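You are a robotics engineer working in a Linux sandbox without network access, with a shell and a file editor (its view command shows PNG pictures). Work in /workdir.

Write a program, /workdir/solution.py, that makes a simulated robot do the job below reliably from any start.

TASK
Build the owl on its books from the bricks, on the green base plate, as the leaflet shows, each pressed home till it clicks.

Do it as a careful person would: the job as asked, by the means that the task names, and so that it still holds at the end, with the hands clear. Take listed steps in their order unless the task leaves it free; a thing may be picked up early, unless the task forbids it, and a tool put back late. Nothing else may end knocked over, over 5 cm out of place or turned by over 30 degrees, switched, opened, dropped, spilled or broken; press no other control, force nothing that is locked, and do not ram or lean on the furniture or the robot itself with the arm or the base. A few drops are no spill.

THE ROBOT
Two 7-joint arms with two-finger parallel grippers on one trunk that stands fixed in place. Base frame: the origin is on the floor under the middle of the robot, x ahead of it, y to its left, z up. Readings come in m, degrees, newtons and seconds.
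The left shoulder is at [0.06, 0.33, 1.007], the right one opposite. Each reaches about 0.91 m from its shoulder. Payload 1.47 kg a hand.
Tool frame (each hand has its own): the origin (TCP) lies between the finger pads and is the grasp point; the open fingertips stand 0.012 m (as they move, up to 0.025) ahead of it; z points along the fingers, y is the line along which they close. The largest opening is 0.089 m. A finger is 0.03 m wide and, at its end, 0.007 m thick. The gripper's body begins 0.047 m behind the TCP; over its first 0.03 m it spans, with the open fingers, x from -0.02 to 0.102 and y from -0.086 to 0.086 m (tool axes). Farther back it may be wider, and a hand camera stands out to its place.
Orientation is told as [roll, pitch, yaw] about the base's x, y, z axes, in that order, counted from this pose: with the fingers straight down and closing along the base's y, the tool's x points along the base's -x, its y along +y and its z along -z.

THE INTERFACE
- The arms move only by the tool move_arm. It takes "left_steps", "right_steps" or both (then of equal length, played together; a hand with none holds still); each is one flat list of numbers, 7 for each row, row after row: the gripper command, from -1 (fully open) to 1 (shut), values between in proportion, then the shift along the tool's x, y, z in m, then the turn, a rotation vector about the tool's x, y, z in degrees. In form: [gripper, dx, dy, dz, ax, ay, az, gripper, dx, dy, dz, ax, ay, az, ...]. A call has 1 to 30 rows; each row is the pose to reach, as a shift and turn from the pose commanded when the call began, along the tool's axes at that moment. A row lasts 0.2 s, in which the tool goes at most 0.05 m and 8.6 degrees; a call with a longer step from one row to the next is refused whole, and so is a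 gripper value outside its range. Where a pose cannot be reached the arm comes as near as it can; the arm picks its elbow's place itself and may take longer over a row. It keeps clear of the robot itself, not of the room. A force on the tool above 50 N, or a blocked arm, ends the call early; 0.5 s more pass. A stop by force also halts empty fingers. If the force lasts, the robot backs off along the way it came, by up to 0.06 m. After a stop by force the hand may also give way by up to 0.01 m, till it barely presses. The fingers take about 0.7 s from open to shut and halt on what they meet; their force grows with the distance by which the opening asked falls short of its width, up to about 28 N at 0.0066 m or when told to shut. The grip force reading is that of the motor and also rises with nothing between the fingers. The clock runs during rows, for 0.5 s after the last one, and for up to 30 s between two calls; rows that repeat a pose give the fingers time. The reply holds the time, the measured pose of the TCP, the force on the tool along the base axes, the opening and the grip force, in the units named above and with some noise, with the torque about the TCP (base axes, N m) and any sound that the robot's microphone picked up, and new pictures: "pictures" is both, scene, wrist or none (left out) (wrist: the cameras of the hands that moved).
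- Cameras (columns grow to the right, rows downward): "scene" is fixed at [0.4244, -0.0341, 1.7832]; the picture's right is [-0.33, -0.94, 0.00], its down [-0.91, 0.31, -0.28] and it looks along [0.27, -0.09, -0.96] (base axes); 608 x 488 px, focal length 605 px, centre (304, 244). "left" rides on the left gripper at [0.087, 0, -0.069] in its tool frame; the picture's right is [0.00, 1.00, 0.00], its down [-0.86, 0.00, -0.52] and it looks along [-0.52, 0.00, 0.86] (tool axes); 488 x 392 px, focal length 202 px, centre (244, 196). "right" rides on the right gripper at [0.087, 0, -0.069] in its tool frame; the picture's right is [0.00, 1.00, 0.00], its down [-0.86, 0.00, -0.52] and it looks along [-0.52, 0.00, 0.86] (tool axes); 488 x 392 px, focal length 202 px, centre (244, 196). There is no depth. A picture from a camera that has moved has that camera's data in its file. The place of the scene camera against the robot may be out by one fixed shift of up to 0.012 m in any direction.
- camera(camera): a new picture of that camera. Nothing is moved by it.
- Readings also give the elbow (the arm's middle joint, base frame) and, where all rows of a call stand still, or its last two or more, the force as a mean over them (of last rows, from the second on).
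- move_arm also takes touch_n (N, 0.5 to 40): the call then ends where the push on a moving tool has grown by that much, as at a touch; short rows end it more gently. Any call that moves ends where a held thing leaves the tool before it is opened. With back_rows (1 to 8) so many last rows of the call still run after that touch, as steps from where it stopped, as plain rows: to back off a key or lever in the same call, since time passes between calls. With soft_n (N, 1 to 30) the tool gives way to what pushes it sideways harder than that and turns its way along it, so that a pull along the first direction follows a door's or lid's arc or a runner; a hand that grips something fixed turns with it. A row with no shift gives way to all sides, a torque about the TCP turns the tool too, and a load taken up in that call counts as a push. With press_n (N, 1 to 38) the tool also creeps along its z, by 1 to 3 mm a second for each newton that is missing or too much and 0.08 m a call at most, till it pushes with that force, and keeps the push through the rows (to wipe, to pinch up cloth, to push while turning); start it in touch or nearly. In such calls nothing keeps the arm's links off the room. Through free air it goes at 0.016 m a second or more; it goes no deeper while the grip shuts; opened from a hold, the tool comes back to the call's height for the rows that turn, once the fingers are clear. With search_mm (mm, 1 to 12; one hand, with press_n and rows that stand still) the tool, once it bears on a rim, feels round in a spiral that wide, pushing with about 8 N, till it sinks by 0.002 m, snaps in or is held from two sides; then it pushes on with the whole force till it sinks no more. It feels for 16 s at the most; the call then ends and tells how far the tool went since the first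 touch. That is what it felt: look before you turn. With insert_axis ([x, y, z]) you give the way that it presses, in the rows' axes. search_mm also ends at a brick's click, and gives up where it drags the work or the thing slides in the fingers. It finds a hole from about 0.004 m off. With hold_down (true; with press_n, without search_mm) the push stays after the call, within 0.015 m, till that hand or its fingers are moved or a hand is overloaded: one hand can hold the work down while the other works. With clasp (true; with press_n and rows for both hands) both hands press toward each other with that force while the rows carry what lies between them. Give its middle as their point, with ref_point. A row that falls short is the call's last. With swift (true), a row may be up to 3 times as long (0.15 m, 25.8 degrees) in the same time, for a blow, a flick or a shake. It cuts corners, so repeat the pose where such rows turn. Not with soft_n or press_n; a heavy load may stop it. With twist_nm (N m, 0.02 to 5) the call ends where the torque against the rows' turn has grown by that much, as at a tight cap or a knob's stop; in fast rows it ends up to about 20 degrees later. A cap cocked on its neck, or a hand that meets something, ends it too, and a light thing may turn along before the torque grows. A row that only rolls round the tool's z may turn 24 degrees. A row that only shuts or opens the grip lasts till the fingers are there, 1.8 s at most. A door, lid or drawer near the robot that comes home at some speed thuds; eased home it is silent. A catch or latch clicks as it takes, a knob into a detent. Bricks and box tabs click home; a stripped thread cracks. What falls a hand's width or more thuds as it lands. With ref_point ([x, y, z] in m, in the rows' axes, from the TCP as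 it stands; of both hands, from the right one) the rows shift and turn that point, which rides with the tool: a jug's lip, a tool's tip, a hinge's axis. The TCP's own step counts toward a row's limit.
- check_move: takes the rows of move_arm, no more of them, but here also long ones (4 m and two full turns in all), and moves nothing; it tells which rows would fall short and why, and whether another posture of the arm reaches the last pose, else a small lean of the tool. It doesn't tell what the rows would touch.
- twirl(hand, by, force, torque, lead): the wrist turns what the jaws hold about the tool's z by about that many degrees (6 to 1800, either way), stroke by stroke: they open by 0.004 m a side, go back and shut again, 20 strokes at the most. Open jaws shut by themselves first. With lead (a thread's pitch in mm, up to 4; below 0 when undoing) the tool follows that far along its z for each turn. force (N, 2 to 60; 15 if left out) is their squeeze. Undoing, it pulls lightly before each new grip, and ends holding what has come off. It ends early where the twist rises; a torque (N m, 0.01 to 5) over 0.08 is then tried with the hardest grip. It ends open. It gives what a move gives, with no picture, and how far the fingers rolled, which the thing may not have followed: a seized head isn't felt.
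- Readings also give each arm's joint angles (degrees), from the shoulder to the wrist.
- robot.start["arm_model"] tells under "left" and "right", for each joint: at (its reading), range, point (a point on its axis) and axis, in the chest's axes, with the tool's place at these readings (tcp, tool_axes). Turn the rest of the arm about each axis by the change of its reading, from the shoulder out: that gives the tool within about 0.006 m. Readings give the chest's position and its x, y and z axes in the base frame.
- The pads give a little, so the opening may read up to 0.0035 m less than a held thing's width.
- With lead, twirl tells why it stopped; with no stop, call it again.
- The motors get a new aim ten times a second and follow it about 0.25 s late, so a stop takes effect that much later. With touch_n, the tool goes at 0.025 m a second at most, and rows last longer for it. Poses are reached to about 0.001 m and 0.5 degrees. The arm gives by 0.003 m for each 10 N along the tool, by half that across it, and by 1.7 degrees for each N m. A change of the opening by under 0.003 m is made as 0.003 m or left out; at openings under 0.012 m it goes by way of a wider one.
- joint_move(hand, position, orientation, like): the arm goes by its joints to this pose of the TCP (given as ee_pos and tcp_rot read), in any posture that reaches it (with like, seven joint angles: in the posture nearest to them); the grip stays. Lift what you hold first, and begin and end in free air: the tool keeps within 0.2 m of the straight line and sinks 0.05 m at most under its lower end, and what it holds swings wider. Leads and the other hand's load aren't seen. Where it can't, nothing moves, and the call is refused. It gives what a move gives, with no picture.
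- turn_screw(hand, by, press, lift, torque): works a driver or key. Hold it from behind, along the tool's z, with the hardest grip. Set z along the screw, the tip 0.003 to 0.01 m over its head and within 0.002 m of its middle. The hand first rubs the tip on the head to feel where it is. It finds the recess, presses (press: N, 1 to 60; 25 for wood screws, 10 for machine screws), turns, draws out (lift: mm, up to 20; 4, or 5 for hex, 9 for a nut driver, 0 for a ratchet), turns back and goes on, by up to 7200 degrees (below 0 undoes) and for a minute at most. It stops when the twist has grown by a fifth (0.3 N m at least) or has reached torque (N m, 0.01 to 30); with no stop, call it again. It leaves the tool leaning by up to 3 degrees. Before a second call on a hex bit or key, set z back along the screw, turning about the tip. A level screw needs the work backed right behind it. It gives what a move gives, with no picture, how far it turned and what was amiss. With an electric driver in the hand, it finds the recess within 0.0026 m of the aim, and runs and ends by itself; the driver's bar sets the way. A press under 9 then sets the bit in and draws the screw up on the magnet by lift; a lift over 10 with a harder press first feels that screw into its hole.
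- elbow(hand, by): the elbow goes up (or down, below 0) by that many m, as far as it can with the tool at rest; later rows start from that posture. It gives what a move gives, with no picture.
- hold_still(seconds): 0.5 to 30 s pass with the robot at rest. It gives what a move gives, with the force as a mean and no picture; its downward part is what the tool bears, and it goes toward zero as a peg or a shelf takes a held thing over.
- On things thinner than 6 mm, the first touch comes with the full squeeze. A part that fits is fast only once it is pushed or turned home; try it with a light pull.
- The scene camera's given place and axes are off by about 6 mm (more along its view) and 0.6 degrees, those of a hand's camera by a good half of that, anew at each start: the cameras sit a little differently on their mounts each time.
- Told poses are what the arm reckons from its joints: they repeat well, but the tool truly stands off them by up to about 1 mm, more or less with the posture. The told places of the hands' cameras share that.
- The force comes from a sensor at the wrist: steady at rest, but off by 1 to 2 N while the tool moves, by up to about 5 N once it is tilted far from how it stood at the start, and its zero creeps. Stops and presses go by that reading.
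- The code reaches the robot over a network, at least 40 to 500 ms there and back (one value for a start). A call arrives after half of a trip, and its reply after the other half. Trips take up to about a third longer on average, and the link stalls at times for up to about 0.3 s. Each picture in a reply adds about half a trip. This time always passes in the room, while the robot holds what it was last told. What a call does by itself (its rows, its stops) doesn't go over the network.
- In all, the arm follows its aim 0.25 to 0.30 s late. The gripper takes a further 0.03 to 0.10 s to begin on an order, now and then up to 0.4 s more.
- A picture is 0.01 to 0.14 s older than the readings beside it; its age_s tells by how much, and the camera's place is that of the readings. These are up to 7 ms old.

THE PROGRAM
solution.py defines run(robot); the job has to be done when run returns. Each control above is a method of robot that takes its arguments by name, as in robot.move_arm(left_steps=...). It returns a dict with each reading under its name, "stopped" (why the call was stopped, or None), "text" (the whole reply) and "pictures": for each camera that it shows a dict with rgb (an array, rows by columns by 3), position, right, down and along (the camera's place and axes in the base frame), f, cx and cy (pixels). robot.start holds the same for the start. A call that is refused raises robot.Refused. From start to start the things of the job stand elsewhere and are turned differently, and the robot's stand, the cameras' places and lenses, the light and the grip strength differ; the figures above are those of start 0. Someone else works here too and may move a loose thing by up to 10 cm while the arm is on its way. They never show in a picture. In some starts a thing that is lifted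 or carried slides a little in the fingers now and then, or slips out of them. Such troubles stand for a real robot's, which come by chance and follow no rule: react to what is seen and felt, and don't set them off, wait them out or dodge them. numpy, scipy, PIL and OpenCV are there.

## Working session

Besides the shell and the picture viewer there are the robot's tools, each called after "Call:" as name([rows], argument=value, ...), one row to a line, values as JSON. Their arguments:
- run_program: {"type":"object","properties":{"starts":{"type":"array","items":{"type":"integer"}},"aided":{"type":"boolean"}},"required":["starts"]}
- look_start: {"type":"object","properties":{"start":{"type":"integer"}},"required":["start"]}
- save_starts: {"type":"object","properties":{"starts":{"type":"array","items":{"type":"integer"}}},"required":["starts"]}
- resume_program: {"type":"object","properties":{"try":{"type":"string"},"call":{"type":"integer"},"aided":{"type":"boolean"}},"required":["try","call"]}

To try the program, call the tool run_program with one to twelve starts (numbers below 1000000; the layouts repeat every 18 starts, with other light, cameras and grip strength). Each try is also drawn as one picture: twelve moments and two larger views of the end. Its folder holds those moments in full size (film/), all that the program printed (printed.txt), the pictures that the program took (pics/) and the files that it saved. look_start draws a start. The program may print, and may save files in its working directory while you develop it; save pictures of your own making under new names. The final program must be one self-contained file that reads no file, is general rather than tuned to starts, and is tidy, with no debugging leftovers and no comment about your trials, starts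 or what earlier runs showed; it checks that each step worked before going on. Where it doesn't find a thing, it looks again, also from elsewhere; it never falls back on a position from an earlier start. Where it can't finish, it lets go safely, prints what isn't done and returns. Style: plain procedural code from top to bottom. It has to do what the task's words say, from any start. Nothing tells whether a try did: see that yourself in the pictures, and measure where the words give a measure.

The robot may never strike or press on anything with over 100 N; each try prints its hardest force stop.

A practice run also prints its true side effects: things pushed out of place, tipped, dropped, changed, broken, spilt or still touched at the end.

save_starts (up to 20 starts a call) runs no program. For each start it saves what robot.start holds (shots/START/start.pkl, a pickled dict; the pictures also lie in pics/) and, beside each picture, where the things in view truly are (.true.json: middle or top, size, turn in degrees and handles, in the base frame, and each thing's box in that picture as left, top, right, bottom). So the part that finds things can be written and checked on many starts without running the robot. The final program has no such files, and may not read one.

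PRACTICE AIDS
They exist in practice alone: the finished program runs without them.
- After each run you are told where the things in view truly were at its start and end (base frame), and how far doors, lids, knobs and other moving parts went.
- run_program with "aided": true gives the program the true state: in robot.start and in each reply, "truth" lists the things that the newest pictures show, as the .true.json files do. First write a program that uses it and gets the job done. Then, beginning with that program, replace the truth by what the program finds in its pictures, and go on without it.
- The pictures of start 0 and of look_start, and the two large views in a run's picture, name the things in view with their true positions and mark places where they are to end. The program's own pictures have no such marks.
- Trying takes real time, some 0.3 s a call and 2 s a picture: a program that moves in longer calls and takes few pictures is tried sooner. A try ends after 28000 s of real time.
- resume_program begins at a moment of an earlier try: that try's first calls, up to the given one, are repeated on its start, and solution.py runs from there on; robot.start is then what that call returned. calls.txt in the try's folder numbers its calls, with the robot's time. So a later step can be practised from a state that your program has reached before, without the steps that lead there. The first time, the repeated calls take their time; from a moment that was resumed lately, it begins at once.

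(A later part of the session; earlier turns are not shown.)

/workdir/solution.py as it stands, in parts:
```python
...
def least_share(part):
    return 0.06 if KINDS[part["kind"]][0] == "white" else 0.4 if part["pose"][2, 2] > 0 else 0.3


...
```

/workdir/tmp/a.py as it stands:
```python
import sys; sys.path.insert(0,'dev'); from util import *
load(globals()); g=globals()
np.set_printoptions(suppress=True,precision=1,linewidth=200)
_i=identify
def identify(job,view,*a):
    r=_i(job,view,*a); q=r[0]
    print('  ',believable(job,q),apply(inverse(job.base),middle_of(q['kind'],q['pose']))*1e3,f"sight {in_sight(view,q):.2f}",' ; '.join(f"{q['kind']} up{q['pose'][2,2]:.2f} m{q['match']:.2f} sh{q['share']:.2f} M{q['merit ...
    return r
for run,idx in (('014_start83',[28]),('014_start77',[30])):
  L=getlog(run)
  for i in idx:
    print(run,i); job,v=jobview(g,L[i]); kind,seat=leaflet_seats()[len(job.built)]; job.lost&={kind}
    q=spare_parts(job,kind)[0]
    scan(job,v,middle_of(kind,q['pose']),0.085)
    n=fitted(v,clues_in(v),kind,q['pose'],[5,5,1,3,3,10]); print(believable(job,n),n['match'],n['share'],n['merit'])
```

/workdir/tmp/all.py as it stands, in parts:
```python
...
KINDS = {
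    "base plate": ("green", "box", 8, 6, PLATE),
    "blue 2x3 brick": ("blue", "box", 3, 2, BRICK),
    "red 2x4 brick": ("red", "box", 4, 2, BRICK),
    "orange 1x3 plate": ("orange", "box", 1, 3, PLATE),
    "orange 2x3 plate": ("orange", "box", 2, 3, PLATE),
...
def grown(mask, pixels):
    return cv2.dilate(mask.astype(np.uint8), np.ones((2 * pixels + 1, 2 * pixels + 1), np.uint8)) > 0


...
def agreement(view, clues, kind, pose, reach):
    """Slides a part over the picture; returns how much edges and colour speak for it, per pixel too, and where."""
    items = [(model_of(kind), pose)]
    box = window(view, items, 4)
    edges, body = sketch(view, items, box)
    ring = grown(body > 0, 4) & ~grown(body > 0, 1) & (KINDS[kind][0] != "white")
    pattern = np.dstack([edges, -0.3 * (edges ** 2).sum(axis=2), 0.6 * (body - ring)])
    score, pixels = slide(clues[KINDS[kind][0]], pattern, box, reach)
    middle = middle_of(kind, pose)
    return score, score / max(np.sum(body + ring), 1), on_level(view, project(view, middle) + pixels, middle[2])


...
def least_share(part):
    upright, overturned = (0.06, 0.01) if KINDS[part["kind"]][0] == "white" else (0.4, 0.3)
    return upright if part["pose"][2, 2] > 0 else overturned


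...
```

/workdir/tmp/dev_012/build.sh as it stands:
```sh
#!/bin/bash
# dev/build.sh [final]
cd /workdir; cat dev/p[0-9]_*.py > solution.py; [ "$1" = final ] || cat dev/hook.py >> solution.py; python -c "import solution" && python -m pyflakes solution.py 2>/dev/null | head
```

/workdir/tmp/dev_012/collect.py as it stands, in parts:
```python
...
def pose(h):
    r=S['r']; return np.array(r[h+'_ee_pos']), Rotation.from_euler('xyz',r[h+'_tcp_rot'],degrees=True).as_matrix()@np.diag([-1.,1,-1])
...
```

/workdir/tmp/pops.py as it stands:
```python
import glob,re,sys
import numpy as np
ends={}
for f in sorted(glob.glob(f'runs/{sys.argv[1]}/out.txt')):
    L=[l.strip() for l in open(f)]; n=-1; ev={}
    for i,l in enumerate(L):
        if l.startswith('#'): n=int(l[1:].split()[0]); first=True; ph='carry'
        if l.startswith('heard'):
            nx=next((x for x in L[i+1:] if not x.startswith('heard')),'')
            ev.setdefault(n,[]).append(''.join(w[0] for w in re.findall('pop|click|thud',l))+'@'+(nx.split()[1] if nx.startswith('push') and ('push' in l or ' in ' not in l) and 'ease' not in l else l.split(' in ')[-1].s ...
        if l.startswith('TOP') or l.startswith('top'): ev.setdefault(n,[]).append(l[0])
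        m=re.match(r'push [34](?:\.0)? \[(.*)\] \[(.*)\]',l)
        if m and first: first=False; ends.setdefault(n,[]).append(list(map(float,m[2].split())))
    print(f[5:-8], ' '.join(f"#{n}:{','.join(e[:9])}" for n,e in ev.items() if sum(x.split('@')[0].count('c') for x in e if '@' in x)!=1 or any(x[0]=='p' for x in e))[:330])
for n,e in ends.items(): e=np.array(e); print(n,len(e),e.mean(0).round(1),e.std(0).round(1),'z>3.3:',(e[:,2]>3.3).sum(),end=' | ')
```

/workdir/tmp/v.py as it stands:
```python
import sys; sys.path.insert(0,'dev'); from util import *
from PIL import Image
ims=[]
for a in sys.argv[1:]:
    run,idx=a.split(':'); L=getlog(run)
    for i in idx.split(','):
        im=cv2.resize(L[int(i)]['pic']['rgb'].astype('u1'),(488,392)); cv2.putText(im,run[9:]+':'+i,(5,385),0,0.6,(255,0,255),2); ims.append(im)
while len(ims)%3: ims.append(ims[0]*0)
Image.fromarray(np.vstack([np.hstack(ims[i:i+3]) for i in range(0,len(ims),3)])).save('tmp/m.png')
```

```bash
cd /workdir && cat > tmp/e.py <<'E'
import sys; sys.path.insert(0,'dev'); from sub import *
sub('''    upright, overturned = (0.06, 0.01) if KINDS[part["kind"]][0] == "white" else (0.4, 0.3)
    return upright if part["pose"][2, 2] > 0 else overturned
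''','''    return 0.06 if KINDS[part["kind"]][0] == "white" else 0.4 if part["pose"][2, 2] > 0 else 0.3
''')
sub('''    ring = grown(body > 0, 4) & ~grown(body > 0, 1) & (KINDS[kind][0] != "white")
    pattern = np.dstack([edges, -0.3 * (edges ** 2).sum(axis=2), 0.6 * (body - ring)])
''','''    if KINDS[kind][0] == "white":
        ring, weight = 0, 0.6 if pose[2, 2] > 0.5 else 0.1
    else:
        ring, weight = grown(body > 0, 4) & ~grown(body > 0, 1), 0.6
    pattern = np.dstack([edges, -0.3 * (edges ** 2).sum(axis=2), weight * (body - ring)])
''')
E
python tmp/e.py; python tmp/a.py | tail -4; cat tmp/r.py; python tmp/pops.py '014*'; python tmp/pops.py '012*' | tail -8; grep -h "RELEASE\|STOP" runs/014*/out.txt | cut -c1-140 | head -40
```

```text
014_start77 30
   True [196.5  33.8   9.6] sight 1.00 brown 2x2 brick up1.00 m0.48 sh0.69 M1348 ; brown slope up1.00 m0.38 sh0.61 M742
   False [98.3 43.7  9.6] sight 1.00 brown 2x2 brick up1.00 m0.10 sh0.19 M105 ; brown 2x2 plate up1.00 m0.08 sh0.30 M100
True 0.4482258 0.18439081 302.80396
import sys; sys.path.insert(0,'dev'); from util import *
load(globals()); g=globals()
_v=voted; last={}
def voted(job,parts):
    r=_v(job,parts); r['second']=max([p['merit']/parts[0]['merit'] for p in parts if p['kind']!=r['kind']],default=0); return r
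sec=[];n=0;t0=time.time()
for run in sys.argv[1:]:
  for d in sorted(glob.glob(f'runs/{run}')):
    L=getlog(d[5:])
    for i,a in enumerate(L[:53]):
        if i<9 or a['read'][a['hand']+'_width']<0.08: continue
        job,v=jobview(g,a)
        if not job.loose or (d[-2:] in('t6','t8') and i>(38 if d[-1]=='6' else 18)): continue
        p=min(job.loose,key=lambda p:apart(p['pose'],v['tool']))
        if apart(p['pose'],v['tool'])>0.03: continue
        f=[q for q in scan(job,v,middle_of(p['kind'],p['pose']),0.03) if distance(p,q)<0.02]; n+=1
        if not f: print(d[5:],i,p['kind'],'NONE'); continue
        q=f[0]; sec.append(q['second'])
        if q['kind']!=p['kind'] or not lies_flat(job,q['pose']) or q['match']<0.29 or q['second']>0.7: print(d[5:],i,p['kind'],'->',q['kind'],f"z {(q['pose']-job.tray)[2,3]*1e3:.1f} up {q['pose'][2,2]:.3f} m {q['match']:.2f} 2nd {q['second']:.2f}",q['pose'][:2,3]*1e3)
print(n,np.percentile(sec,[90,99,100]),time.time()-t0)
014_start73 
014_start75 #12:c@18.0,t,t,t,p@9.0,c@?
014_start76 
014_start77 
014_start81 
014_start83 
014_start85 
014_start87 #7:c@14.4,p@let_go,T,c@9.0 #12:p@9.9,cc@18.0,t,t,t,pc@9.0
0 8 [-0.2 -0.5  2.8] [0.7 0.5 0.2] z>3.3: 0 | 1 8 [-0.3 -0.5  3. ] [0.8 0.4 0.3] z>3.3: 1 | 2 8 [-0.1 -0.2  3.2] [0.6 0.4 0.2] z>3.3: 3 | 3 7 [-0.2 -0.1  2.8] [0.5 0.5 0.3] z>3.3: 0 | 4 7 [-0.2 -0.6  1.2] [0.4 0.5 0.9] z>3.3: 0 | 5 7 [-0.4 -0.1  1.3] [0.6 0.5 0.9] z>3.3: 0 | 6 6 [-0.6 -0.2  3.1] [0.4 0.4 0.3] z>3.3: 1 | 7 5 [-0.2 -0.1  3.3] [0.5 0.1 0.2] z>3.3: 2 | 8 5 [ 0.  -0.3  2.2] [0.4 0.4 0.5] z>3.3: 0 | 9 4 [-0.3 -0.1  2.1] [0.3 0.5 0.7] z>3.3: 0 | 10 4 [-0.1 -0.1  3. ] [0.4 0.5 0.1] z>3.3: 0 | 11 4 [-0.5 -0.2  3.1] [0.3 0.5 0.4] z>3.3: 1 | 12 4 [-0.   0.2  3.2] [0.3 0.3 0.2] z>3.3: 0 | 13 4 [0.1 0.2 3. ] [0.4 0.1 0.2] z>3.3: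 0 | 14 4 [ 0.2 -0.1  3.1] [0.3 0.1 0.3] z>3.3: 1 | 15 4 [-0.2  0.1  3.2] [0.3 0.2 0.3] z>3.3: 2 | 16 4 [-0.2 -0.2  2.8] [0.6 0.4 0.2] z>3.3: 0 | 17 4 [-0.2 -0.3  3.6] [0.4 0.1 0.6] z>3.3: 2 | 18 4 [-0.5 -0.   2.4] [0.4 0.4 1.4] z>3.3: 0 | 19 4 [-0.2  0.6  1.4] [0.4 0.4 1.2] z>3.3: 0 | 012_start48 #12:p@4,cc@18.0,t,t,t #14:p@4,c@14.4,T,p@press_from_above,T,c@9.0,p@press_from_above,T,T #15:c@?,T,p@24.0,p@30.0,T,p@press_from_above,c@9.0,cc@30.0,T #17:c@24.0,T,pp@press_from_above,T,c@11.4,p@press_from_above,T,T,T #18:c@3.0,c@3.0,T,p@15.0,T,p@press_from_above,T,cc@11.4,T #19:p@travel,c@7.2,c@9.0,T,p@15.0,T,T,c@4.5,c@12.0
012_start50 #12:c@14.4,t,p@9.0,T,c@9.0,t
012_start55 #12:p@4,cc@18.0,t,t,t
012_start57 #9:cpc@4.0 #12:p@4,cc@18.0,t,t,t,pc@9.0
012_start61 #4:c@4.0,p@let_go,T,c@6.0
012_start64 #12:p@4,cc@18.0,t,t,t
012_start70 #10:c@14.4,p@ease_off,T,c@9.0 #12:p@4,cc@18.0,t,t,t
0 12 [-0.4 -0.7  2.8] [1.  0.6 0.3] z>3.3: 1 | 1 12 [ 0.1 -0.6  2.8] [1.1 0.7 0.3] z>3.3: 0 | 2 12 [-0.1 -0.8  3.2] [0.7 0.6 0.3] z>3.3: 3 | 3 12 [ 0.  -0.9  2.8] [1.2 0.6 0.4] z>3.3: 2 | 4 12 [ 0.1 -0.5  0.2] [0.9 0.9 0.7] z>3.3: 0 | 5 12 [-0.5 -0.4  0.9] [0.7 0.7 0.8] z>3.3: 0 | 6 12 [-0.2 -0.6  3. ] [0.9 0.6 0.4] z>3.3: 1 | 7 12 [-0.1 -0.5  2.8] [1.  0.8 0.3] z>3.3: 0 | 8 12 [ 0.  -0.9  0. ] [0.8 0.6 0.4] z>3.3: 0 | 9 12 [-0.3 -0.5  0.6] [1.1 0.6 0.9] z>3.3: 0 | 10 12 [-0.2 -0.2  2.7] [0.5 0.7 0.4] z>3.3: 0 | 11 12 [-0.5 -0.   2.8] [0.9 0.7 0.4] z>3.3: 1 | 12 12 [-0.4 -0.7  2.8] [0.7 0.9 0.4] z>3.3: 1 | 13 12 [-0.  -0.5  2.7] [0.7 0.3 0.4] z>3.3: 0 | 14 12 [ 0.1 -0.4  2.6] [0.7 0.5 0.3] z>3.3: 1 | 15 12 [ 0.3 -0.2  2.6] [0.3 0.6 0.3] z>3.3: 0 | 16 11 [-0.1 -0.1  2.5] [0.4 0.6 0.4] z>3.3: 0 | 17 11 [-0.1 -0.4  3.1] [0.5 0.2 0.3] z>3.3: 3 | 18 11 [-0.3 -0.3  1.2] [0.3 0.5 0.9] z>3.3: 0 | 19 11 [0.1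 0.3 1.7] [0.5 0.4 0.9] z>3.3: 0 | RELEASE [ 0.5 0.3 0.1 -0.1 -0.2 0.2] [-40.1, 17.7, 7.4, 142.2, 49.2, 59.5, -157.9]
RELEASE [-1.6 -0.4 0.8 -0.1 -0.1 0. ] [33.6, 58.8, 46.6, 119.1, -126.8, 105.7, 149.1]
RELEASE [-0.5 -0.1 0.2 0.1 0.1 -0. ] [17.9, 10.1, 29.6, 156.6, -95.9, 51.9, 160.3]
RELEASE [-0.6 0.1 0.9 0.1 -0.3 0.1] [-9.8, 20.6, 8.7, 137.2, 47.9, 60.1, -155.5]
STOP stopped in row 2 (left hand): the held thing left the tool; the commanded pose is now the measured one
STOP stopped in row 3 (left hand): the held thing left the tool; the commanded pose is now the measured one
STOP stopped in row 3 (left hand): the held thing left the tool; the commanded pose is now the measured one
RELEASE [-1.6 -0.6 1.4 -0.1 0.1 0. ] [107.0, 91.5, -59.7, 66.3, 165.6, -38.9, -69.4]
RELEASE [-1.5 -0.3 0.1 -0. -0.1 -0. ] [17.4, 46.3, 5.8, 92.3, -80.8, 46.1, 122.7]
RELEASE [ 9.7 0.7 -2. 0.2 -0.3 -0.1] [110.7, 106.1, -71.0, 120.1, 33.9, 17.8, 82.6]
STOP stopped in row 3 (left hand): the arm was blocked (forearm on something outside); the commanded pose is now the measured one
RELEASE [21.5 -1.1 -4.1 0.1 -0.2 -0.4] [-29.8, 94.1, 52.1, 44.7, -144.5, -52.8, 61.8]
RELEASE [-5.8 -0.8 2.3 -0.3 -0.2 0.1] [54.2, 52.8, 9.7, 96.8, -107.7, 76.2, 147.9]
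RELEASE [-1.2 -0.3 0.8 -0.2 -0.1 -0.2] [95.0, 86.6, -69.3, 103.4, 58.4, 24.0, 41.4]
RELEASE [ 3.1 -0.7 -1. -0.1 -0.1 -0.1] [-42.3, 97.0, 70.3, 51.1, -2.2, 85.6, -109.4]
RELEASE [-0.4 -0.1 0.3 -0.2 -0.4 0.2] [-58.1, 54.4, 54.2, 129.6, 75.5, 29.3, -160.9]
RELEASE [ 7.9 0.1 -1.7 0.3 -0.4 0.4] [19.2, 28.3, 16.0, 145.1, -92.9, 86.6, 171.5]
RELEASE [ 8.1 0.4 -2.4 -0.1 0. 0.3] [94.9, 72.9, -45.5, 129.7, 138.8, -27.8, -24.1]
```

```bash
cd /workdir && cat dev/p3_arm.py; grep -B6 -A5 "arm was blocked" runs/014*/out.txt | cut -c1-200
```

```text
# ---------------------------------------------------------------- moving the arms

def tool_axes(heading, lean=0.0):
    """heading points to the camera's side of the hand; lean tips the fingers toward that side."""
    return (turn(z=heading + 180) @ turn(y=lean))[:3, :3] @ POINTING_DOWN


def heading_of(tool):
    return direction([-tool[1, 1], tool[0, 1]])


def lean_of(tool):
    return np.degrees(np.arcsin(np.clip(tool[2, 0], -1, 1)))


def shoulder_to_wrist(hand, tool):
    return tool[:3, 3] - WRIST_TO_TCP * tool[:3, 2] - SHOULDER[hand]


def twist(hand, tool):
    """About how far the last joint stands from the middle of its range."""
    return wrap(heading_of(tool) - direction(shoulder_to_wrist(hand, tool)))


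def stretch(hand, tool):
    """The distance that upper arm and forearm have to span."""
    span = shoulder_to_wrist(hand, tool) @ tool[:3, :3]
    return np.hypot(span[2], np.hypot(span[0], span[1]) - WRIST_OFFSET)


def reaches(hand, tool, spare=0.0):
    return 0.2 < stretch(hand, tool) < LONGEST_STRETCH - spare and abs(twist(hand, tool)) < 145 - 500 * spare


def tool_pose(job, hand):
    axes = Rotation.from_euler("xyz", job.readings[hand + "_tcp_rot"], degrees=True).as_matrix()
    return frame(job.readings[hand + "_ee_pos"] + job.height_error[hand] * UP, axes @ POINTING_DOWN)


def listen(job, reply):
    """Keeps count of the parts on the owl that have yet to click; one that comes loose again pops."""
    heard = str(reply.get("heard"))
    job.unclicked = max(job.unclicked + heard.count("pop") - heard.count("click"), 0)
    return reply


def play(job, hand, poses, **options):
    """Leads the tool through these poses, a row for each; returns why it stopped early, or None."""
    steps = [inverse(tool_pose(job, hand)) @ pose for pose in poses]
    rows = [[1 - 2 * job.opening[hand] / FULL_OPENING, *step[:3, 3], *turn_of(step)] for step in steps]
    job.readings = listen(job, job.robot.move_arm(**{hand + "_steps": np.ravel(rows).tolist()}, **options))
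    return job.readings["stopped"]


def line(start, end, step):
    """Poses on the straight way from start to end."""
    swing = turn_of(inverse(start) @ end)
    way = end[:3, 3] - start[:3, 3]
    count = int(max(np.linalg.norm(way) / step, np.linalg.norm(swing) / 7)) + 1
    return [shift(*way * share) @ start @ turn(*swing * share) for share in np.arange(1, count + 1) / count]


def follow(job, hand, poses, **options):
    for first in range(0, len(poses), 26):
        rows = poses[first:first + 26]
        stopped = play(job, hand, (line(tool_pose(job, hand), rows[0], 0.04) + rows[1:] + rows[-1:] * 2)[:30], **options)
        if stopped:
            return stopped
    return None


def glide(job, hand, target, step=0.015, **options):
    return follow(job, hand, line(tool_pose(job, hand), target, step), **options)


def settle(job, hand, target, times=1):
    """Takes out the small error that is left after a move."""
    for _ in range(times):
        if 0.35 * MM < np.linalg.norm((tool_pose(job, hand) - target)[:3, 3]) < 0.008:
            play(job, hand, [target] * 2)


def set_opening(job, hand, opening):
    """Moves the fingers and returns the opening that they come to."""
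    job.opening[hand] = min(opening, FULL_OPENING)
    play(job, hand, [tool_pose(job, hand)] * 3)
    return job.readings[hand + "_width"]


def feel_down(job, hand, depth, force=2.5):
    """Goes straight down by depth at most; tells whether the hand met something."""
    return bool(glide(job, hand, shift(z=-depth) @ tool_pose(job, hand), 0.0025, touch_n=force))


def rise(job, hand, height):
    return glide(job, hand, shift(z=height) @ tool_pose(job, hand), 0.012)


def push(job, hand, force, poses, way=-UP, **options):
    """Pushes with this force, down unless told otherwise, while the tool goes through the poses."""
    return play(job, hand, poses, press_n=force, insert_axis=(way @ tool_pose(job, hand)[:3, :3]).tolist(), **options)


@lru_cache(maxsize=None)
def hand_blocks(width, gap=0.0):
    """The low and the high corners of boxes that hold the hand while each finger closes by gap to this width."""
    inner, outer, tip = width / 2, width / 2 + gap, tip_length(width)
    body = max(outer + 0.046, 0.068)
    blocks = [((-0.016, inner, tip - 0.037), (0.016, outer + 0.007, tip)),
              ((-0.016, -outer - 0.007, tip - 0.037), (0.016, -inner, tip)),
              ((-0.016, inner, tip - 0.037), (0.016, outer + 0.014, tip - 0.008)),
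              ((-0.016, -outer - 0.014, tip - 0.037), (0.016, -inner, tip - 0.008)),
              ((-0.023, -outer - 0.035, -0.047), (0.023, outer + 0.035, tip - 0.032)),
              ((-0.027, -body, -0.11), (0.027, body, -0.043)),
              ((0.0, -0.06, -0.11), (0.107, 0.06, -0.043)),
              ((0.0, -0.06, -0.13), (0.12, 0.06, -0.06)),
              ((-0.05, -0.065, -0.22), (0.065, 0.065, -0.075)),
              ((-0.07, -0.12, -0.36), (0.07, 0.12, -0.24))]
    return np.array(blocks).transpose(1, 0, 2)


@lru_cache(maxsize=None)
def hand_points(width):
    """Points all over the hand, in the tool's axes."""
    return np.array([point for corners in zip(*hand_blocks(width)) for point in product(*np.linspace(*corners, 4).T)])


def backdrop(job, points):
    """How high the leaflet and its neighbours behind the tray may reach at these points."""
    return job.tray[2, 3] + np.minimum(2 * (apply(inverse(job.tray), points)[:, 0] - TRAY_HALF[0] - 0.035), 0.3)


def lift_needed(job, points):
    """How far these points have to rise to pass over the loose parts, the owl and the leaflet."""
    floor = job.tray[2, 3]
    heights = np.maximum(backdrop(job, points), floor + 0.036)
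    for kind, seat in job.built[-1:]:
        near = np.linalg.norm(points[:, :2] - job.base[:2, 3], axis=1) < 0.085
        heights[near] = np.maximum(heights[near], floor + seat[2, 3] + KINDS[kind][4] + 0.018)
    return np.max(heights - points[:, 2])


def travel(job, hand, target, load=()):
    """Goes up, across as low as is safe, and down to target. load holds points of a carried part, in tool axes."""
    start = tool_pose(job, hand)
    bulk = np.vstack([hand_points(job.opening[hand] or job.readings[hand + "_width"]), np.reshape(load, (-1, 3))])
    last_joint = job.readings[hand + "_joint angles"][6] * SIDE[hand]
    ends = np.array([[*pose[:3, 3], direction(shoulder_to_wrist(hand, pose)) + turned, lean_of(pose)] for pose, turned in
                     ((start, last_joint + wrap(twist(hand, start) - last_joint)), (target, twist(hand, target)))])
    change = ends[1] - ends[0]
    count = int(max(np.linalg.norm(change[:3]) / 0.03, np.linalg.norm(change[3:]) / 6.5)) + 2
    way = [frame(row[:3], tool_axes(*row[3:])) for row in np.linspace(*ends, count)]
    safe = np.array([pose[2, 3] + lift_needed(job, apply(pose, bulk)) for pose in way])
    if not len(load):
        safe = np.maximum(safe, [pose[2, 3] for pose in way])
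    safe = np.max([safe, np.r_[safe[1:], 0], np.r_[0, safe[:-1]]], axis=0)
    safe = np.minimum(np.maximum.accumulate(safe), np.maximum.accumulate(safe[::-1])[::-1])
    poses = [start]
    for pose in [shift(z=height - pose[2, 3]) @ pose for pose, height in zip(way, safe)] + [target]:
        leg = line(poses[-1], pose, 0.04)
        poses += leg + leg[-1:] * int(pose[2, 3] > poses[-1][2, 3] + 0.02)
    return follow(job, hand, poses[1:])


def elbow_swing(job, hand):
    return abs(job.readings[hand + "_joint angles"][2])


def park(job, hand, load=()):
    """Takes the arm out to its side, and puts its elbow back up if that has wandered."""
    rest = frame([0.3, 0.6 * SIDE[hand], 1.08], tool_axes(50 * SIDE[hand]))
    for _ in range(3):
        if np.linalg.norm((tool_pose(job, hand) - rest)[:3, 3]) > 0.02:
            travel(job, hand, rest, load)
    if elbow_swing(job, hand) > 25:
        with suppress(job.robot.Refused):
            job.readings = listen(job, job.robot.joint_move(hand=hand, position=rest[:3, 3].tolist(),
                                                            orientation=[0, 0, -130 * SIDE[hand]], like=RESTING_JOINTS))


def other(hand):
    return HANDS[hand == "left"]


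def go_to(job, hand, target, load=()):
    """Travels with the other arm out of the way; tells whether the tool got there."""
    park(job, other(hand))
    job.working = hand
    for afresh in (elbow_swing(job, hand) > 65, True):
        if afresh:
            park(job, hand, load)
        stopped = travel(job, hand, target, load)
        error = inverse(tool_pose(job, hand)) @ target
        if not stopped and np.linalg.norm(error[:3, 3]) < 0.01 and np.linalg.norm(turn_of(error)) < 5:
            return True
        if not reaches(hand, target) or stopped and len(load):
            break
    return False
runs/014_start76/out.txt-inspect brown 2x2 plate None None
runs/014_start76/out.txt- MOVE_ASIDE 1
runs/014_start76/out.txt-pic 25 call 185
runs/014_start76/out.txt-inspect brown 2x2 plate moved 0.3 up -1.00 z 11 share 0.76 match 0.58 left lean -30 tw 41 w 31 gap 6 cost 13.2/14.2 seats False rel 80 at [0.643, 0.152]
runs/014_start76/out.txt-take True 31.6 [-0. -0.3 0. ] -1.6
runs/014_start76/out.txt- CARRY_ASIDE 
runs/014_start76/out.txt:STOP stopped in row 3 (left hand): the arm was blocked (forearm on something outside); the commanded pose is now the measured one
runs/014_start76/out.txt-RELEASE [21.5 -1.1 -4.1 0.1 -0.2 -0.4] [-29.8, 94.1, 52.1, 44.7, -144.5, -52.8, 61.8]
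runs/014_start76/out.txt-pic 26 call 201
runs/014_start76/out.txt-inspect brown 2x2 plate None None
runs/014_start76/out.txt- MOVE_ASIDE 1
runs/014_start76/out.txt-jm
```

```bash
cd /workdir; sed -i 's/^DROPS=7/DROPS=0/' dev/hook.py; dev/build.sh; cat dev/p1_model.py dev/p2_fit.py dev/p4_see.py
```

```text
"""Builds the leaflet's brick owl on the green base plate.

Things are found by drawing their models into the hand cameras' pictures and fitting the drawings.
Poses are 4x4 matrices in the base frame; lengths are in metres and angles in degrees.
"""
from contextlib import suppress
from functools import lru_cache
from itertools import product
from types import SimpleNamespace

import cv2
import numpy as np
from scipy import sparse
from scipy.spatial import ConvexHull
from scipy.spatial.transform import Rotation

# ---------------------------------------------------------------- the bricks and the leaflet

MM = 0.001
PITCH, BRICK, PLATE = 0.016, 0.0192, 0.0064
STUD_HEIGHT, STUD_RADIUS, BORE_RADIUS = 0.00425, 0.0046, 0.0029
SIDE_PLAY, SLOPE_LIP, WALL = 0.0003, 0.0034, 0.0025
TRAY_HALF = np.array([0.153, 0.440])
TRAY_FLOOR, RIM_HEIGHT, RIM_WIDTH = 0.005, 0.007, 0.004

# Hue, half its range, and the weakest and strongest chroma, with the tray as white.
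COLOURS = {"red": (2, 19, 0.25, 2), "orange": (25, 11, 0.4, 2), "yellow": (45, 13, 0.25, 2),
           "brown": (30, 15, 0.0, 0.53), "green": (120, 60, 0.1, 2), "blue": (230, 35, 0.13, 2)}

# The share of a picture's edges that the drawing of a part explains when it is sure.
GOOD_MATCH = 0.27

# A table's usual height, for the first look, and the points on each half of the tray that a hand looks at.
TABLE_HEIGHT = 0.75
VIEWPOINTS = ((0.05, 0.2), (0.05, 0.36), (-0.06, 0.41))

# Colour, shape, studs along the part's x and y, height. A slope falls toward its +x.
KINDS = {
    "base plate": ("green", "box", 8, 6, PLATE),
    "blue 2x3 brick": ("blue", "box", 3, 2, BRICK),
    "red 2x4 brick": ("red", "box", 4, 2, BRICK),
    "orange 1x3 plate": ("orange", "box", 1, 3, PLATE),
    "orange 2x3 plate": ("orange", "box", 2, 3, PLATE),
    "brown 2x2 plate": ("brown", "box", 2, 2, PLATE),
    "brown 2x4 plate": ("brown", "box", 4, 2, PLATE),
    "brown 2x2 brick": ("brown", "box", 2, 2, BRICK),
    "brown 2x4 brick": ("brown", "box", 4, 2, BRICK),
    "brown slope": ("brown", "slope", 2, 2, BRICK),
    "brown round brick": ("brown", "round", 1, 1, BRICK),
    "white 2x2 brick": ("white", "box", 2, 2, BRICK),
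    "yellow round brick": ("yellow", "round", 2, 2, BRICK),
}

# Leaflet steps 2 to 12, one layer each: kind, middle (in studs from the base plate's middle), turn.
# The owl faces the base plate's -y.
LAYERS = [
    [("blue 2x3 brick", -1.5, 0, 0), ("blue 2x3 brick", 1.5, 0, 0)],
    [("red 2x4 brick", 0, 0, 0)],
    [("brown 2x2 plate", 0, 0, 0), ("orange 1x3 plate", -1.5, -0.5, 0), ("orange 1x3 plate", 1.5, -0.5, 0)],
    [("brown 2x4 brick", 0, 0, 0)],
    [("white 2x2 brick", 0, 0, 0), ("brown 2x2 brick", -2, 0, 0), ("brown 2x2 brick", 2, 0, 0)],
    [("white 2x2 brick", 0, 0, 0), ("brown slope", -2, 0, 180), ("brown slope", 2, 0, 0)],
    [("orange 2x3 plate", 0, -0.5, 0)],
    [("brown 2x4 plate", 0, 0, 0)],
    [("yellow round brick", -1, 0, 0), ("yellow round brick", 1, 0, 0)],
    [("brown 2x4 plate", 0, 0, 0)],
    [("brown round brick", -1.5, -0.5, 0), ("brown round brick", 1.5, -0.5, 0)],
]

# ---------------------------------------------------------------- the robot

HANDS = ("left", "right")
SIDE = {"left": 1, "right": -1}
SHOULDER = {hand: np.array([0.06, 0.33 * SIDE[hand], 1.007]) for hand in HANDS}
POINTING_DOWN = np.diag([-1.0, 1.0, -1.0])
CAMERA_ON_TOOL = np.array([0.087, 0.0, -0.069])
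FULL_OPENING = 0.0888
TIP_ROOM = 0.0009
CLEAR_SLIDE = 0.0013
NEARLY_HOME = 0.0016
WRIST_TO_TCP, WRIST_OFFSET, LONGEST_STRETCH = 0.247, 0.076, 0.64
RESTING_JOINTS = [-48.0, -23.0, 0.0, 121.0, 0.0, 82.0, 2.0]
UP = np.array([0.0, 0.0, 1.0])


# ---------------------------------------------------------------- geometry

def wrap(angle, period=360.0):
    return (angle + period / 2) % period - period / 2


def frame(position=(0, 0, 0), axes=np.eye(3)):
    pose = np.eye(4)
    pose[:3, :3], pose[:3, 3] = axes, position
    return pose


def shift(x=0.0, y=0.0, z=0.0):
    return frame((x, y, z))


def turn(x=0.0, y=0.0, z=0.0):
    """The pose that turns by this rotation vector."""
    return frame(axes=cv2.Rodrigues(np.radians([float(x), float(y), float(z)]))[0])


def inverse(pose):
    return frame(-pose[:3, :3].T @ pose[:3, 3], pose[:3, :3].T)


def apply(pose, points):
    return np.asarray(points) @ pose[:3, :3].T + pose[:3, 3]


def direction(vector):
    return np.degrees(np.arctan2(vector[1], vector[0]))


def turn_of(pose):
    return Rotation.from_matrix(pose[:3, :3]).as_rotvec(degrees=True)


def apart(a, b):
    """Level distance between two poses."""
    return np.linalg.norm(a[:2, 3] - b[:2, 3])


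def tip_length(opening):
    """How far the fingertips stand ahead of the TCP: the fingers swing on 55 mm links."""
    return np.sqrt(0.055 ** 2 - (0.0355 - (FULL_OPENING - opening) / 2) ** 2) - 0.030


def ring(radius, corners, z=0.0):
    angles = np.arange(corners) * 2 * np.pi / corners
    return np.column_stack([radius * np.cos(angles), radius * np.sin(angles), np.full(corners, z)])


def convex_model(points, studs=(), groups=(), underside=()):
    """A convex body with studs on it and layers of polygons on its underside. Studs of one group look alike."""
    points = np.array(points, float)
    planes = np.unique(ConvexHull(points).equations.round(7) + 0.0, axis=0)
    faces = []
    for plane in planes:
        corners = np.flatnonzero(np.abs(points @ plane[:3] + plane[3]) < 1e-6)
        spokes = points[corners] - points[corners].mean(axis=0)
        angles = np.arctan2(spokes @ np.cross(plane[:3], spokes[0]), spokes @ spokes[0])
        faces.append(corners[np.argsort(angles)])
    studs = np.reshape(studs, (-1, 3))
    rims = (studs[:, None] + ring(STUD_RADIUS, 8, STUD_HEIGHT)).reshape(-1, 3)
    shades = [130 if n[2] > 0.9 else 95 if n[2] > 0.1 else 40 + 35 * abs(n[0]) + 70 * abs(n[2]) for n in planes]
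    shades += [65, 65, 65, 150, 10, 70] * len(set(groups)) + [15, 110, 15][:len(underside)]
    return {"points": points, "planes": planes, "faces": faces, "studs": studs, "groups": np.array(groups),
            "underside": underside, "shades": shades, "outline": np.vstack([points, rims])}


def half_size(kind):
    return np.array(KINDS[kind][2:4]) * PITCH / 2 - SIDE_PLAY


def underside_of(kind):
    """The outlines of a part's hollow, of the tubes or pins in it and of their bores."""
    _, shape, nx, ny, _ = KINDS[kind]
    a, b = half_size(kind) - WALL
    hollow = ring(a, 24) if shape == "round" else np.array([(a, b, 0), (-a, b, 0), (-a, -b, 0), (a, -b, 0)])
    between = [np.arange(1, count) - count / 2 if count > 1 else [0] for count in (nx, ny)]
    radii = {1: [], 3: [0.0033]}.get(nx * ny, [0.0066, STUD_RADIUS])
    return [[hollow]] + [[ring(radius, 12) + PITCH * np.array(cell) for cell in product(*between, [0])] for radius in radii]


@lru_cache(maxsize=None)
def model_of(kind):
    """A part's model; its origin is the middle of its underside."""
    colour, shape, nx, ny, height = KINDS[kind]
    a, b = half_size(kind)
    cells = list(product(range(1 if shape == "slope" else nx), range(ny)))
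    if shape == "round":
        points = np.vstack([ring(a, 24), ring(a, 24, height)])
    elif shape == "slope":
        points = [(x, y, z) for x, z in ((-a, 0), (a, 0), (a, SLOPE_LIP), (0, height), (-a, height)) for y in (-b, b)]
    else:
        points = list(product((-a, a), (-b, b), (0, height)))
    studs = [((i - (nx - 1) / 2) * PITCH, (j - (ny - 1) / 2) * PITCH, height) for i, j in cells]
    groups = [i // 2 * 3 + j // 2 if kind == "base plate" else 0 for i, j in cells]
    return dict(convex_model(points, studs, groups, underside_of(kind)), colour=colour)


@lru_cache(maxsize=None)
def solid_points(kind):
    """Points all through a part."""
    model = model_of(kind)
    counts = 4 * KINDS[kind][2] + 1, 4 * KINDS[kind][3] + 1, 2 + (KINDS[kind][4] > PLATE)
    grid = np.array(list(product(*map(np.linspace, model["points"].min(axis=0), model["points"].max(axis=0), counts))))
    inside = np.all(grid @ model["planes"][:, :3].T + model["planes"][:, 3] < 1e-5, axis=1)
    return np.vstack([grid[inside], model["outline"]])


def symmetry(kind):
    """The smallest turn about its upright axis after which a part is the same again."""
    _, shape, nx, ny, _ = KINDS[kind]
    if shape == "slope":
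        return 360
    if shape == "round" and nx == 1:
        return 15
    return 90 if nx == ny else 180


# Pad, tip and shank of the finger on the tool's +y side, from the middle of the pad's front edge.
FINGER_BLOCKS = [((-0.014, 0.014), (0.0, 0.002), (-0.037, -0.0024)),
                 ((-0.016, 0.016), (0.002, 0.0067), (-0.0197, -0.003)),
                 ((-0.016, 0.016), (0.002, 0.0076), (-0.037, -0.0197))]
FINGER_MODELS = [convex_model(list(product(*block))) for block in FINGER_BLOCKS]


def finger_items(tool, opening):
    poses = [tool @ turn(z=side) @ shift(0, opening / 2, tip_length(opening)) for side in (0, 180)]
    return [(FINGER_MODELS[block], pose) for pose in poses for block in (1, 2, 0)]


def leaflet_seats():
    """Each part's kind and its pose on the base plate, in the order of building."""
    seats, height = [], PLATE
    for layer in LAYERS:
        seats += [(kind, shift(u * PITCH, v * PITCH, height) @ turn(z=yaw)) for kind, u, v, yaw in layer]
        height += KINDS[layer[0][0]][4]
    return seats


# ---------------------------------------------------------------- drawing models and fitting them

def make_view(picture, correction=np.eye(4)):
    camera = frame(picture["position"], np.column_stack([picture["right"], picture["down"], picture["along"]]))
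    camera = camera @ correction
    rgb = picture["rgb"].astype(np.float32)
    return {"rgb": rgb, "tones": 255 * ((rgb + 8) / 263) ** 0.7, "camera": camera, "to_camera": inverse(camera),
            "f": picture["f"], "centre": np.array([picture["cx"], picture["cy"]]) - 0.5,
            "clear": np.ones(rgb.shape[:2], np.uint8)}


def project(view, points):
    local = apply(view["to_camera"], points)
    return view["centre"] + view["f"] * local[..., :2] / np.maximum(local[..., 2:], 0.01)


def on_level(view, pixels, z):
    """Where the rays through these pixels meet the level z."""
    slant = (np.asarray(pixels, float) - view["centre"]) / view["f"]
    rays = np.concatenate([slant, np.ones_like(slant[..., :1])], axis=-1) @ view["camera"][:3, :3].T
    eye = view["camera"][:3, 3]
    return eye + rays * (z - eye[2]) / np.minimum(rays[..., 2:], -0.02)


def window(view, items, margin):
    """The part of the picture (left, top, right, bottom) around these (model, pose) items."""
    pixels = np.vstack([project(view, apply(pose, model["outline"])) for model, pose in items])
    size = np.array(view["clear"].shape[::-1])
    low = np.clip(np.floor(pixels.min(axis=0)) - margin, 0, size - 4).astype(int)
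    high = np.clip(np.ceil(pixels.max(axis=0)) + margin + 1, low + 4, size).astype(int)
    return (*low, *high)


def crop(image, box):
    return image[box[1]:box[3], box[0]:box[2]]


def stud_patches(studs, eye):
    """What an eye sees of each stud: three strips of its wall, its top, its bore and the bore's floor."""
    sight = eye - studs
    toward = np.arctan2(sight[:, 1], sight[:, 0])[:, None]

    def arc(radius, angles, z):
        angles = toward + angles
        return studs[:, None] + np.stack([radius * np.cos(angles), radius * np.sin(angles), 0 * angles + z], axis=-1)

    patches = []
    for start in (-3, -1, 1):
        angles = (start + np.linspace(0, 2, 4)) * np.pi / 6
        patches.append(np.hstack([arc(STUD_RADIUS, angles, 0), arc(STUD_RADIUS, angles[::-1], STUD_HEIGHT)]))
    circle = np.arange(18) * np.pi / 9
    patches += [arc(STUD_RADIUS, circle, STUD_HEIGHT), arc(BORE_RADIUS, circle, STUD_HEIGHT)]
    slant = STUD_HEIGHT * np.hypot(sight[:, 0], sight[:, 1]) / np.maximum(sight[:, 2], 1e-4)
    lens = np.arccos(np.minimum(slant / (2 * BORE_RADIUS), 1))[:, None] * np.linspace(-1, 1, 7)
    patches.append(np.hstack([arc(BORE_RADIUS, lens, STUD_HEIGHT), arc(BORE_RADIUS, np.pi + lens, 0)]))
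    return patches


def draw(view, items, box, zoom):
    """Draws the items, later ones in front, with a number for each patch of surface and 0 for the background."""
    canvas = np.zeros(((box[3] - box[1]) * zoom, (box[2] - box[0]) * zoom), np.int32)
    first = 1
    for model, pose in items:
        def to_canvas(points):
            return np.rint(((project(view, apply(pose, points)) - box[:2] + 0.5) * zoom - 0.5) * 16).astype(np.int32)

        eye = apply(inverse(pose), view["camera"][:3, 3])
        corners = to_canvas(model["points"])
        facing = np.flatnonzero(model["planes"] @ np.append(eye, 1) > 0)
        polygons = [([corners[model["faces"][face]]], first + face) for face in facing]
        if eye[2] < 0:
            polygons += [([to_canvas(shape) for shape in shapes], first + len(model["shades"]) + number)
                         for number, shapes in enumerate(model["underside"], -len(model["underside"]))]
        if len(model["studs"]):
            patches = [to_canvas(patch) for patch in stud_patches(model["studs"], eye)]
            studs = [(list(patch[model["groups"] == group]), first + len(model["faces"]) + 6 * group + number)
                     for number, patch in enumerate(patches) for group in range(model["groups"].max() + 1)]
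            polygons = polygons + studs if eye[2] > model["studs"][0, 2] else studs + polygons
        for shapes, label in polygons:
            cv2.fillPoly(canvas, shapes, int(label), shift=4)
        first += len(model["shades"])
    return canvas


def paint(canvas, colours, zoom):
    return cv2.resize(np.take(colours, canvas, axis=0), None, fx=1 / zoom, fy=1 / zoom, interpolation=cv2.INTER_AREA)


def gradient_operator(rows, columns):
    """The sparse matrix that gives a flattened picture's smoothed slopes, across and then down."""
    def band(size, weights):
        return sparse.diags(weights, [0, 1, 2], shape=(size - 2, size), dtype=np.float32)

    smooth, slope = [0.25, 0.5, 0.25], [-0.5, 0.0, 0.5]
    return sparse.vstack([sparse.kron(band(rows, smooth), band(columns, slope), "csr"),
                          sparse.kron(band(rows, slope), band(columns, smooth), "csr")], "csr")


def grown(mask, pixels):
    return cv2.dilate(mask.astype(np.uint8), np.ones((2 * pixels + 1, 2 * pixels + 1), np.uint8)) > 0


def filled_in(image, known, reach):
    """The image with its unknown pixels replaced by the known ones around them."""
    weight = known.astype(np.float32)[..., None] + 1e-5
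    blend = cv2.GaussianBlur(image * weight, (0, 0), reach) / cv2.GaussianBlur(weight, (0, 0), reach)[..., None]
    return np.where(known[..., None], image, blend)


def refine(view, build, start, steps, spreads, rounds=6, zoom=4):
    """Adjusts the numbers from which build() makes its items till their drawing matches the picture.

    Every patch gets the colour that suits it best, so light and glare don't matter. steps are changes that move
    the drawing by about half a pixel; spreads tell how far from zero each number is likely to be.
    Returns the numbers and the share of the picture's edges there that the drawing explains.
    """
    values, steps, spreads = (np.array(numbers, float) for numbers in (start, steps, spreads))
    box = window(view, build(values), 8)
    image = crop(view["tones"], box)
    usable = ~grown(crop(view["clear"], box) == 0, 1)
    rows, columns = usable.shape
    operator = gradient_operator(rows, columns)
    pixel = (np.arange(rows * zoom)[:, None] // zoom * columns + np.arange(columns * zoom) // zoom).ravel()
    explained = 0.0
    for _ in range(rounds):
        items = build(values)
        count = 1 + sum(len(model["shades"]) for model, _ in items)
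        canvas = draw(view, items, box, zoom).ravel()
        drawn = np.flatnonzero(canvas)
        cover = sparse.csr_matrix((np.full(len(drawn), 1 / zoom ** 2, np.float32), (pixel[drawn], canvas[drawn])),
                                  shape=(rows * columns, count))
        body = np.asarray(cover.sum(axis=1), np.float32).reshape(rows, columns, 1)
        band = (grown(body[..., 0] > 0, 2) & usable)[1:-1, 1:-1].ravel()
        if band.sum() < 30:
            return values, 0.0
        slopes = operator[np.flatnonzero(np.tile(band, 2))]
        background = filled_in(image, ~grown(body[..., 0] > 0, 2), 2.0)
        background = cv2.GaussianBlur(background, (0, 0), 1.0)
        target = slopes @ (image - (1 - body) * background).reshape(-1, 3)
        design = slopes @ cover
        mean = (cover.T @ image.reshape(-1, 3) + 0.01 * image.mean()) / (np.asarray(cover.sum(axis=0)).T + 0.01)
        weights = np.ones(len(target), np.float32)
        for _ in range(3):
            weighted = sparse.diags(weights) @ design
            gram = np.linalg.inv((design.T @ weighted).toarray() + 0.03 * np.eye(count))
            colours = (gram @ (weighted.T @ target + 0.03 * mean)).astype(np.float32)
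            rest = target - design @ colours
            squares = (rest ** 2).sum(axis=1)
            noise = max(np.percentile(squares, 75), 3.0)
            used, weights = weights, 1 / (1 + squares / (12 * noise))
        explained = 1 - np.sqrt(squares).sum() / np.linalg.norm(slopes @ image.reshape(-1, 3), axis=1).sum()
        palette = np.column_stack([colours, np.zeros(count)]).astype(np.float32)
        palette[0] = (0, 0, 0, 1)
        effects = []
        for change in np.diag(steps):
            after, before = (paint(draw(view, build(values + sign * change), box, zoom), palette, zoom)
                             for sign in (1, -1))
            effect = (after - before) / 2
            effect = slopes @ (effect[..., :3] + effect[..., 3:] * background).reshape(-1, 3)
            effects.append((effect - design @ (gram @ (weighted.T @ effect))).ravel())
        effects = np.array(effects)
        trusted = effects * np.repeat(used, 3) / (8 * noise)
        move = np.linalg.solve(trusted @ effects.T + np.diag((steps / spreads) ** 2),
                               trusted @ rest.ravel() - values * steps / spreads ** 2)
        values += steps * move / max(1.0, np.abs(move).max() / 4)
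        if np.abs(move).max() < 0.1:
            break
    return values, explained


def edge_field(image, faint):
    """The direction of the edge at each pixel as a doubled angle, so that its sign and strength don't count."""
    across, down = (np.atleast_3d(cv2.Sobel(image, cv2.CV_32F, *order, scale=1 / 8)) for order in ((1, 0), (0, 1)))
    xx, yy, xy = (across ** 2).mean(axis=2), (down ** 2).mean(axis=2), (across * down).mean(axis=2)
    return np.dstack([xx - yy, 2 * xy]) / (xx + yy + faint ** 2)[..., None]


def sketch(view, items, box):
    """The items' edge field and silhouette."""
    shades = [255] + [shade for model, _ in items for shade in model["shades"]]
    palette = np.column_stack([shades, np.arange(len(shades)) > 0]).astype(np.float32)
    picture = paint(draw(view, items, box, 3), palette, 3)
    return edge_field(np.ascontiguousarray(picture[..., 0]), 18.0), picture[..., 1]


def slide(field, pattern, box, reach):
    """Slides a pattern over a field around box; returns the best sum of products and its shift in pixels."""
    wide = (box[0] - reach, box[1] - reach, box[2] + reach, box[3] + reach)
    inner = (max(wide[0], 0), max(wide[1], 0), min(wide[2], field.shape[1]), min(wide[3], field.shape[0]))
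    area = cv2.copyMakeBorder(crop(field, inner), inner[1] - wide[1], wide[3] - inner[3],
                              inner[0] - wide[0], wide[2] - inner[2], cv2.BORDER_CONSTANT)
    _, best, _, place = cv2.minMaxLoc(cv2.matchTemplate(area, pattern, cv2.TM_CCORR))
    return best, np.array(place) - reach


# ---------------------------------------------------------------- looking

def camera_correction(picture, tool):
    """How far a hand's camera sits off its told place, judged by where it sees the wide-open fingers."""
    view = make_view(picture)
    view["clear"][300:] = 0

    def build(offset):
        return finger_items(view["camera"] @ shift(*-np.array(offset)) @ view["to_camera"] @ tool, FULL_OPENING)

    field = edge_field(view["tones"], 15) * view["clear"][..., None]
    guesses = []
    for depth in np.arange(-10, 11) * MM:
        items = build([0, 0, depth])
        box = window(view, items, 3)
        score, pixels = slide(field, edge_field(sketch(view, items, box)[1], 0.1), box, 22)
        guesses.append((score, *-pixels * (0.11 - depth) / view["f"], depth))
    return refine(view, build, max(guesses)[1:], [0.3 * MM] * 3, [4 * MM] * 3, rounds=12)[0]


def hand_view(picture, correction, tool, opening):
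    """A hand camera's view, in which the hand itself is marked as not clear."""
    view = make_view(picture, correction)
    inner, tip = opening / 2, tip_length(opening)
    finger = [(x, y, z) for x in (-0.016, 0.016) for y, z in
              ((inner, tip - 0.002), (inner + 0.008, tip - 0.002), (inner + 0.018, tip - 0.04), (inner, tip - 0.04))]
    links = [(x, y, z) for x in (-0.02, 0.02) for y, z in
             ((inner, tip - 0.034), (inner + 0.022, tip - 0.032), (inner + 0.06, -0.055), (inner - 0.008, -0.055))]
    items = [(convex_model(points), tool @ turn(z=side)) for points in (finger, links) for side in (0, 180)]
    view["clear"][grown(silhouette(view, items), 1)] = 0
    view["clear"][int(project(view, apply(tool, [-0.035, 0, -0.016]))[1]):] = 0
    view["tool"] = tool
    return view


def snapshot(job, camera):
    return listen(job, job.robot.camera(camera=camera))["pictures"][camera]


def look(job, hand):
    picture = snapshot(job, hand)
    picture = dict(picture, position=picture["position"] + job.height_error[hand] * UP)
    return hand_view(picture, job.correction[hand], tool_pose(job, hand), job.readings[hand + "_width"])


def fit(view, items, pivot, spreads, reach=0, **options):
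    """Fits items that move as one; returns the motion that takes them to their place, and how well they match.

    spreads tell how far they may shift along (mm) and turn about (degrees) the pivot's axes.
    With reach, they are first slid over their level by up to so many pixels.
    """
    slid = np.eye(4)
    if reach:
        box = window(view, items, 3)
        _, pixels = slide(edge_field(view["tones"], 4) * view["clear"][..., None], sketch(view, items, box)[0], box, reach)
        slid = shift(*on_level(view, project(view, pivot[:3, 3]) + pixels, pivot[2, 3]) - pivot[:3, 3])
    free = np.flatnonzero(spreads)

    def motion(values):
        numbers = np.zeros(6)
        numbers[free] = values
        return slid @ pivot @ shift(*numbers[:3] * MM) @ turn(*numbers[3:]) @ inverse(pivot)

    step = 0.5 * np.linalg.norm(pivot[:3, 3] - view["camera"][:3, 3]) / view["f"]
    radius = max(np.linalg.norm(apply(pose, model["points"]) - pivot[:3, 3], axis=1).max() for model, pose in items)
    steps = np.repeat([step / MM, np.degrees(1.3 * step / radius)], 3)
    values, match = refine(view, lambda values: [(model, motion(values) @ pose) for model, pose in items],
                           np.zeros(len(free)), steps[free], np.array(spreads)[free], **options)
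    return motion(values), match


def silhouette(view, items):
    return draw(view, items, (0, 0, *view["clear"].shape[::-1]), 1) > 0


def without(view, items):
    """The view, with what these items cover marked as not clear."""
    return dict(view, clear=view["clear"] * ~grown(silhouette(view, items), 2))
```

```bash
cd /workdir && (timeout 560 python tmp/r.py '012_start3*' '012_start4*' > tmp/r1.txt 2>&1 & timeout 560 python tmp/r.py '012_start5*' '012_start6*' > tmp/r2.txt 2>&1; wait); cat tmp/r1.txt tmp/r2.txt
```

```text
012_start36 49 brown round brick NONE
012_start38 11 blue 2x3 brick NONE
012_start38 13 blue 2x3 brick NONE
012_start38 15 blue 2x3 brick -> blue 2x3 brick z 15.7 up 0.707 m 0.52 2nd 0.00 [ 688.65 -284.01]
012_start44 27 brown 2x4 brick NONE
012_start47 9 blue 2x3 brick NONE
012_start47 47 yellow round brick -> yellow round brick z 2.3 up 0.887 m 0.35 2nd 0.00 [ 605.69 -293.38]
012_start47 49 yellow round brick -> yellow round brick z 1.8 up 0.887 m 0.41 2nd 0.00 [ 605.71 -292.94]
012_start47 51 yellow round brick -> yellow round brick z 2.9 up 0.884 m 0.38 2nd 0.00 [ 605.65 -293.81]
012_start48 48 brown round brick -> brown round brick z 23.4 up -1.000 m 0.27 2nd 0.21 [501.81 282.83]
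138 [0.53 0.64 0.65] 100.51859498023987
012_start50 34 brown slope -> brown slope z 0.0 up 1.000 m 0.27 2nd 0.40 [630.04 397.36]
012_start57 23 brown 2x4 brick -> brown 2x4 brick z 0.0 up 1.000 m 0.50 2nd 0.71 [ 681.14 -130.8 ]
012_start61 17 red 2x4 brick NONE
112 [0.51 0.63 0.71] 50.04447317123413
```

```bash
cd /workdir && for a in 36:49 44:27 47:9 61:17 48:48; do s=${a%:*}; i=${a#*:}; echo "== $a"; grep -A3 "^ *pic $i " runs/012_start$s/out.txt | cut -c1-110 | tr '\n' '|'; echo; done; grep -B8 "^ *pic 48 " runs/012_start48/out.txt | cut -c1-100; python tmp/v.py 012_start48:46,47,48
```

```text
== 36:49
pic 49 call 428|inspect brown round brick None None| LOOK_FOR |pic 50 call 430|
== 44:27
pic 27 call 221|inspect brown 2x4 brick None None|pic 28 call 223|inspect brown 2x4 brick moved 0.7 up 1.00 z 0 share 0.69 match 0.50 right lean 0 tw 74 w 31 gap 6 cost 0.6/0.9|
== 47:9
pic 9 call 31|inspect blue 2x3 brick None None|pic 10 call 33|inspect blue 2x3 brick moved 1.1 up 1.00 z 0 share 0.70 match 0.37 right lean 0 tw 39 w 31 gap 6 cost 1.4/1.5 |
== 61:17
pic 17 call 102|inspect red 2x4 brick None None|pic 18 call 104|inspect red 2x4 brick moved 0.3 up 1.00 z 0 share 0.75 match 0.46 left lean 32 tw -30 w 31 gap 6 cost 5.4/7.5 |
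== 48:48
pic 48 call 568|inspect brown round brick None None|pic 49 call 570|inspect brown round brick moved 5.7 up 1.00 z 0 share 0.55 match 0.56 left lean 0 tw -0 w 15 gap 6 cost 0.8/1.|
push 38.0  -0.8 37
push 38.0  -0.8 39
heard pop in press_from_above rise
TOP PRESS yellow round brick 3
#19 brown round brick UNCLICKED UNCLICKED UNCLICKED call 564 t 2308
 LOOK_FOR 
heard pop in travel travel
pic 47 call 566
pic 48 call 568
```

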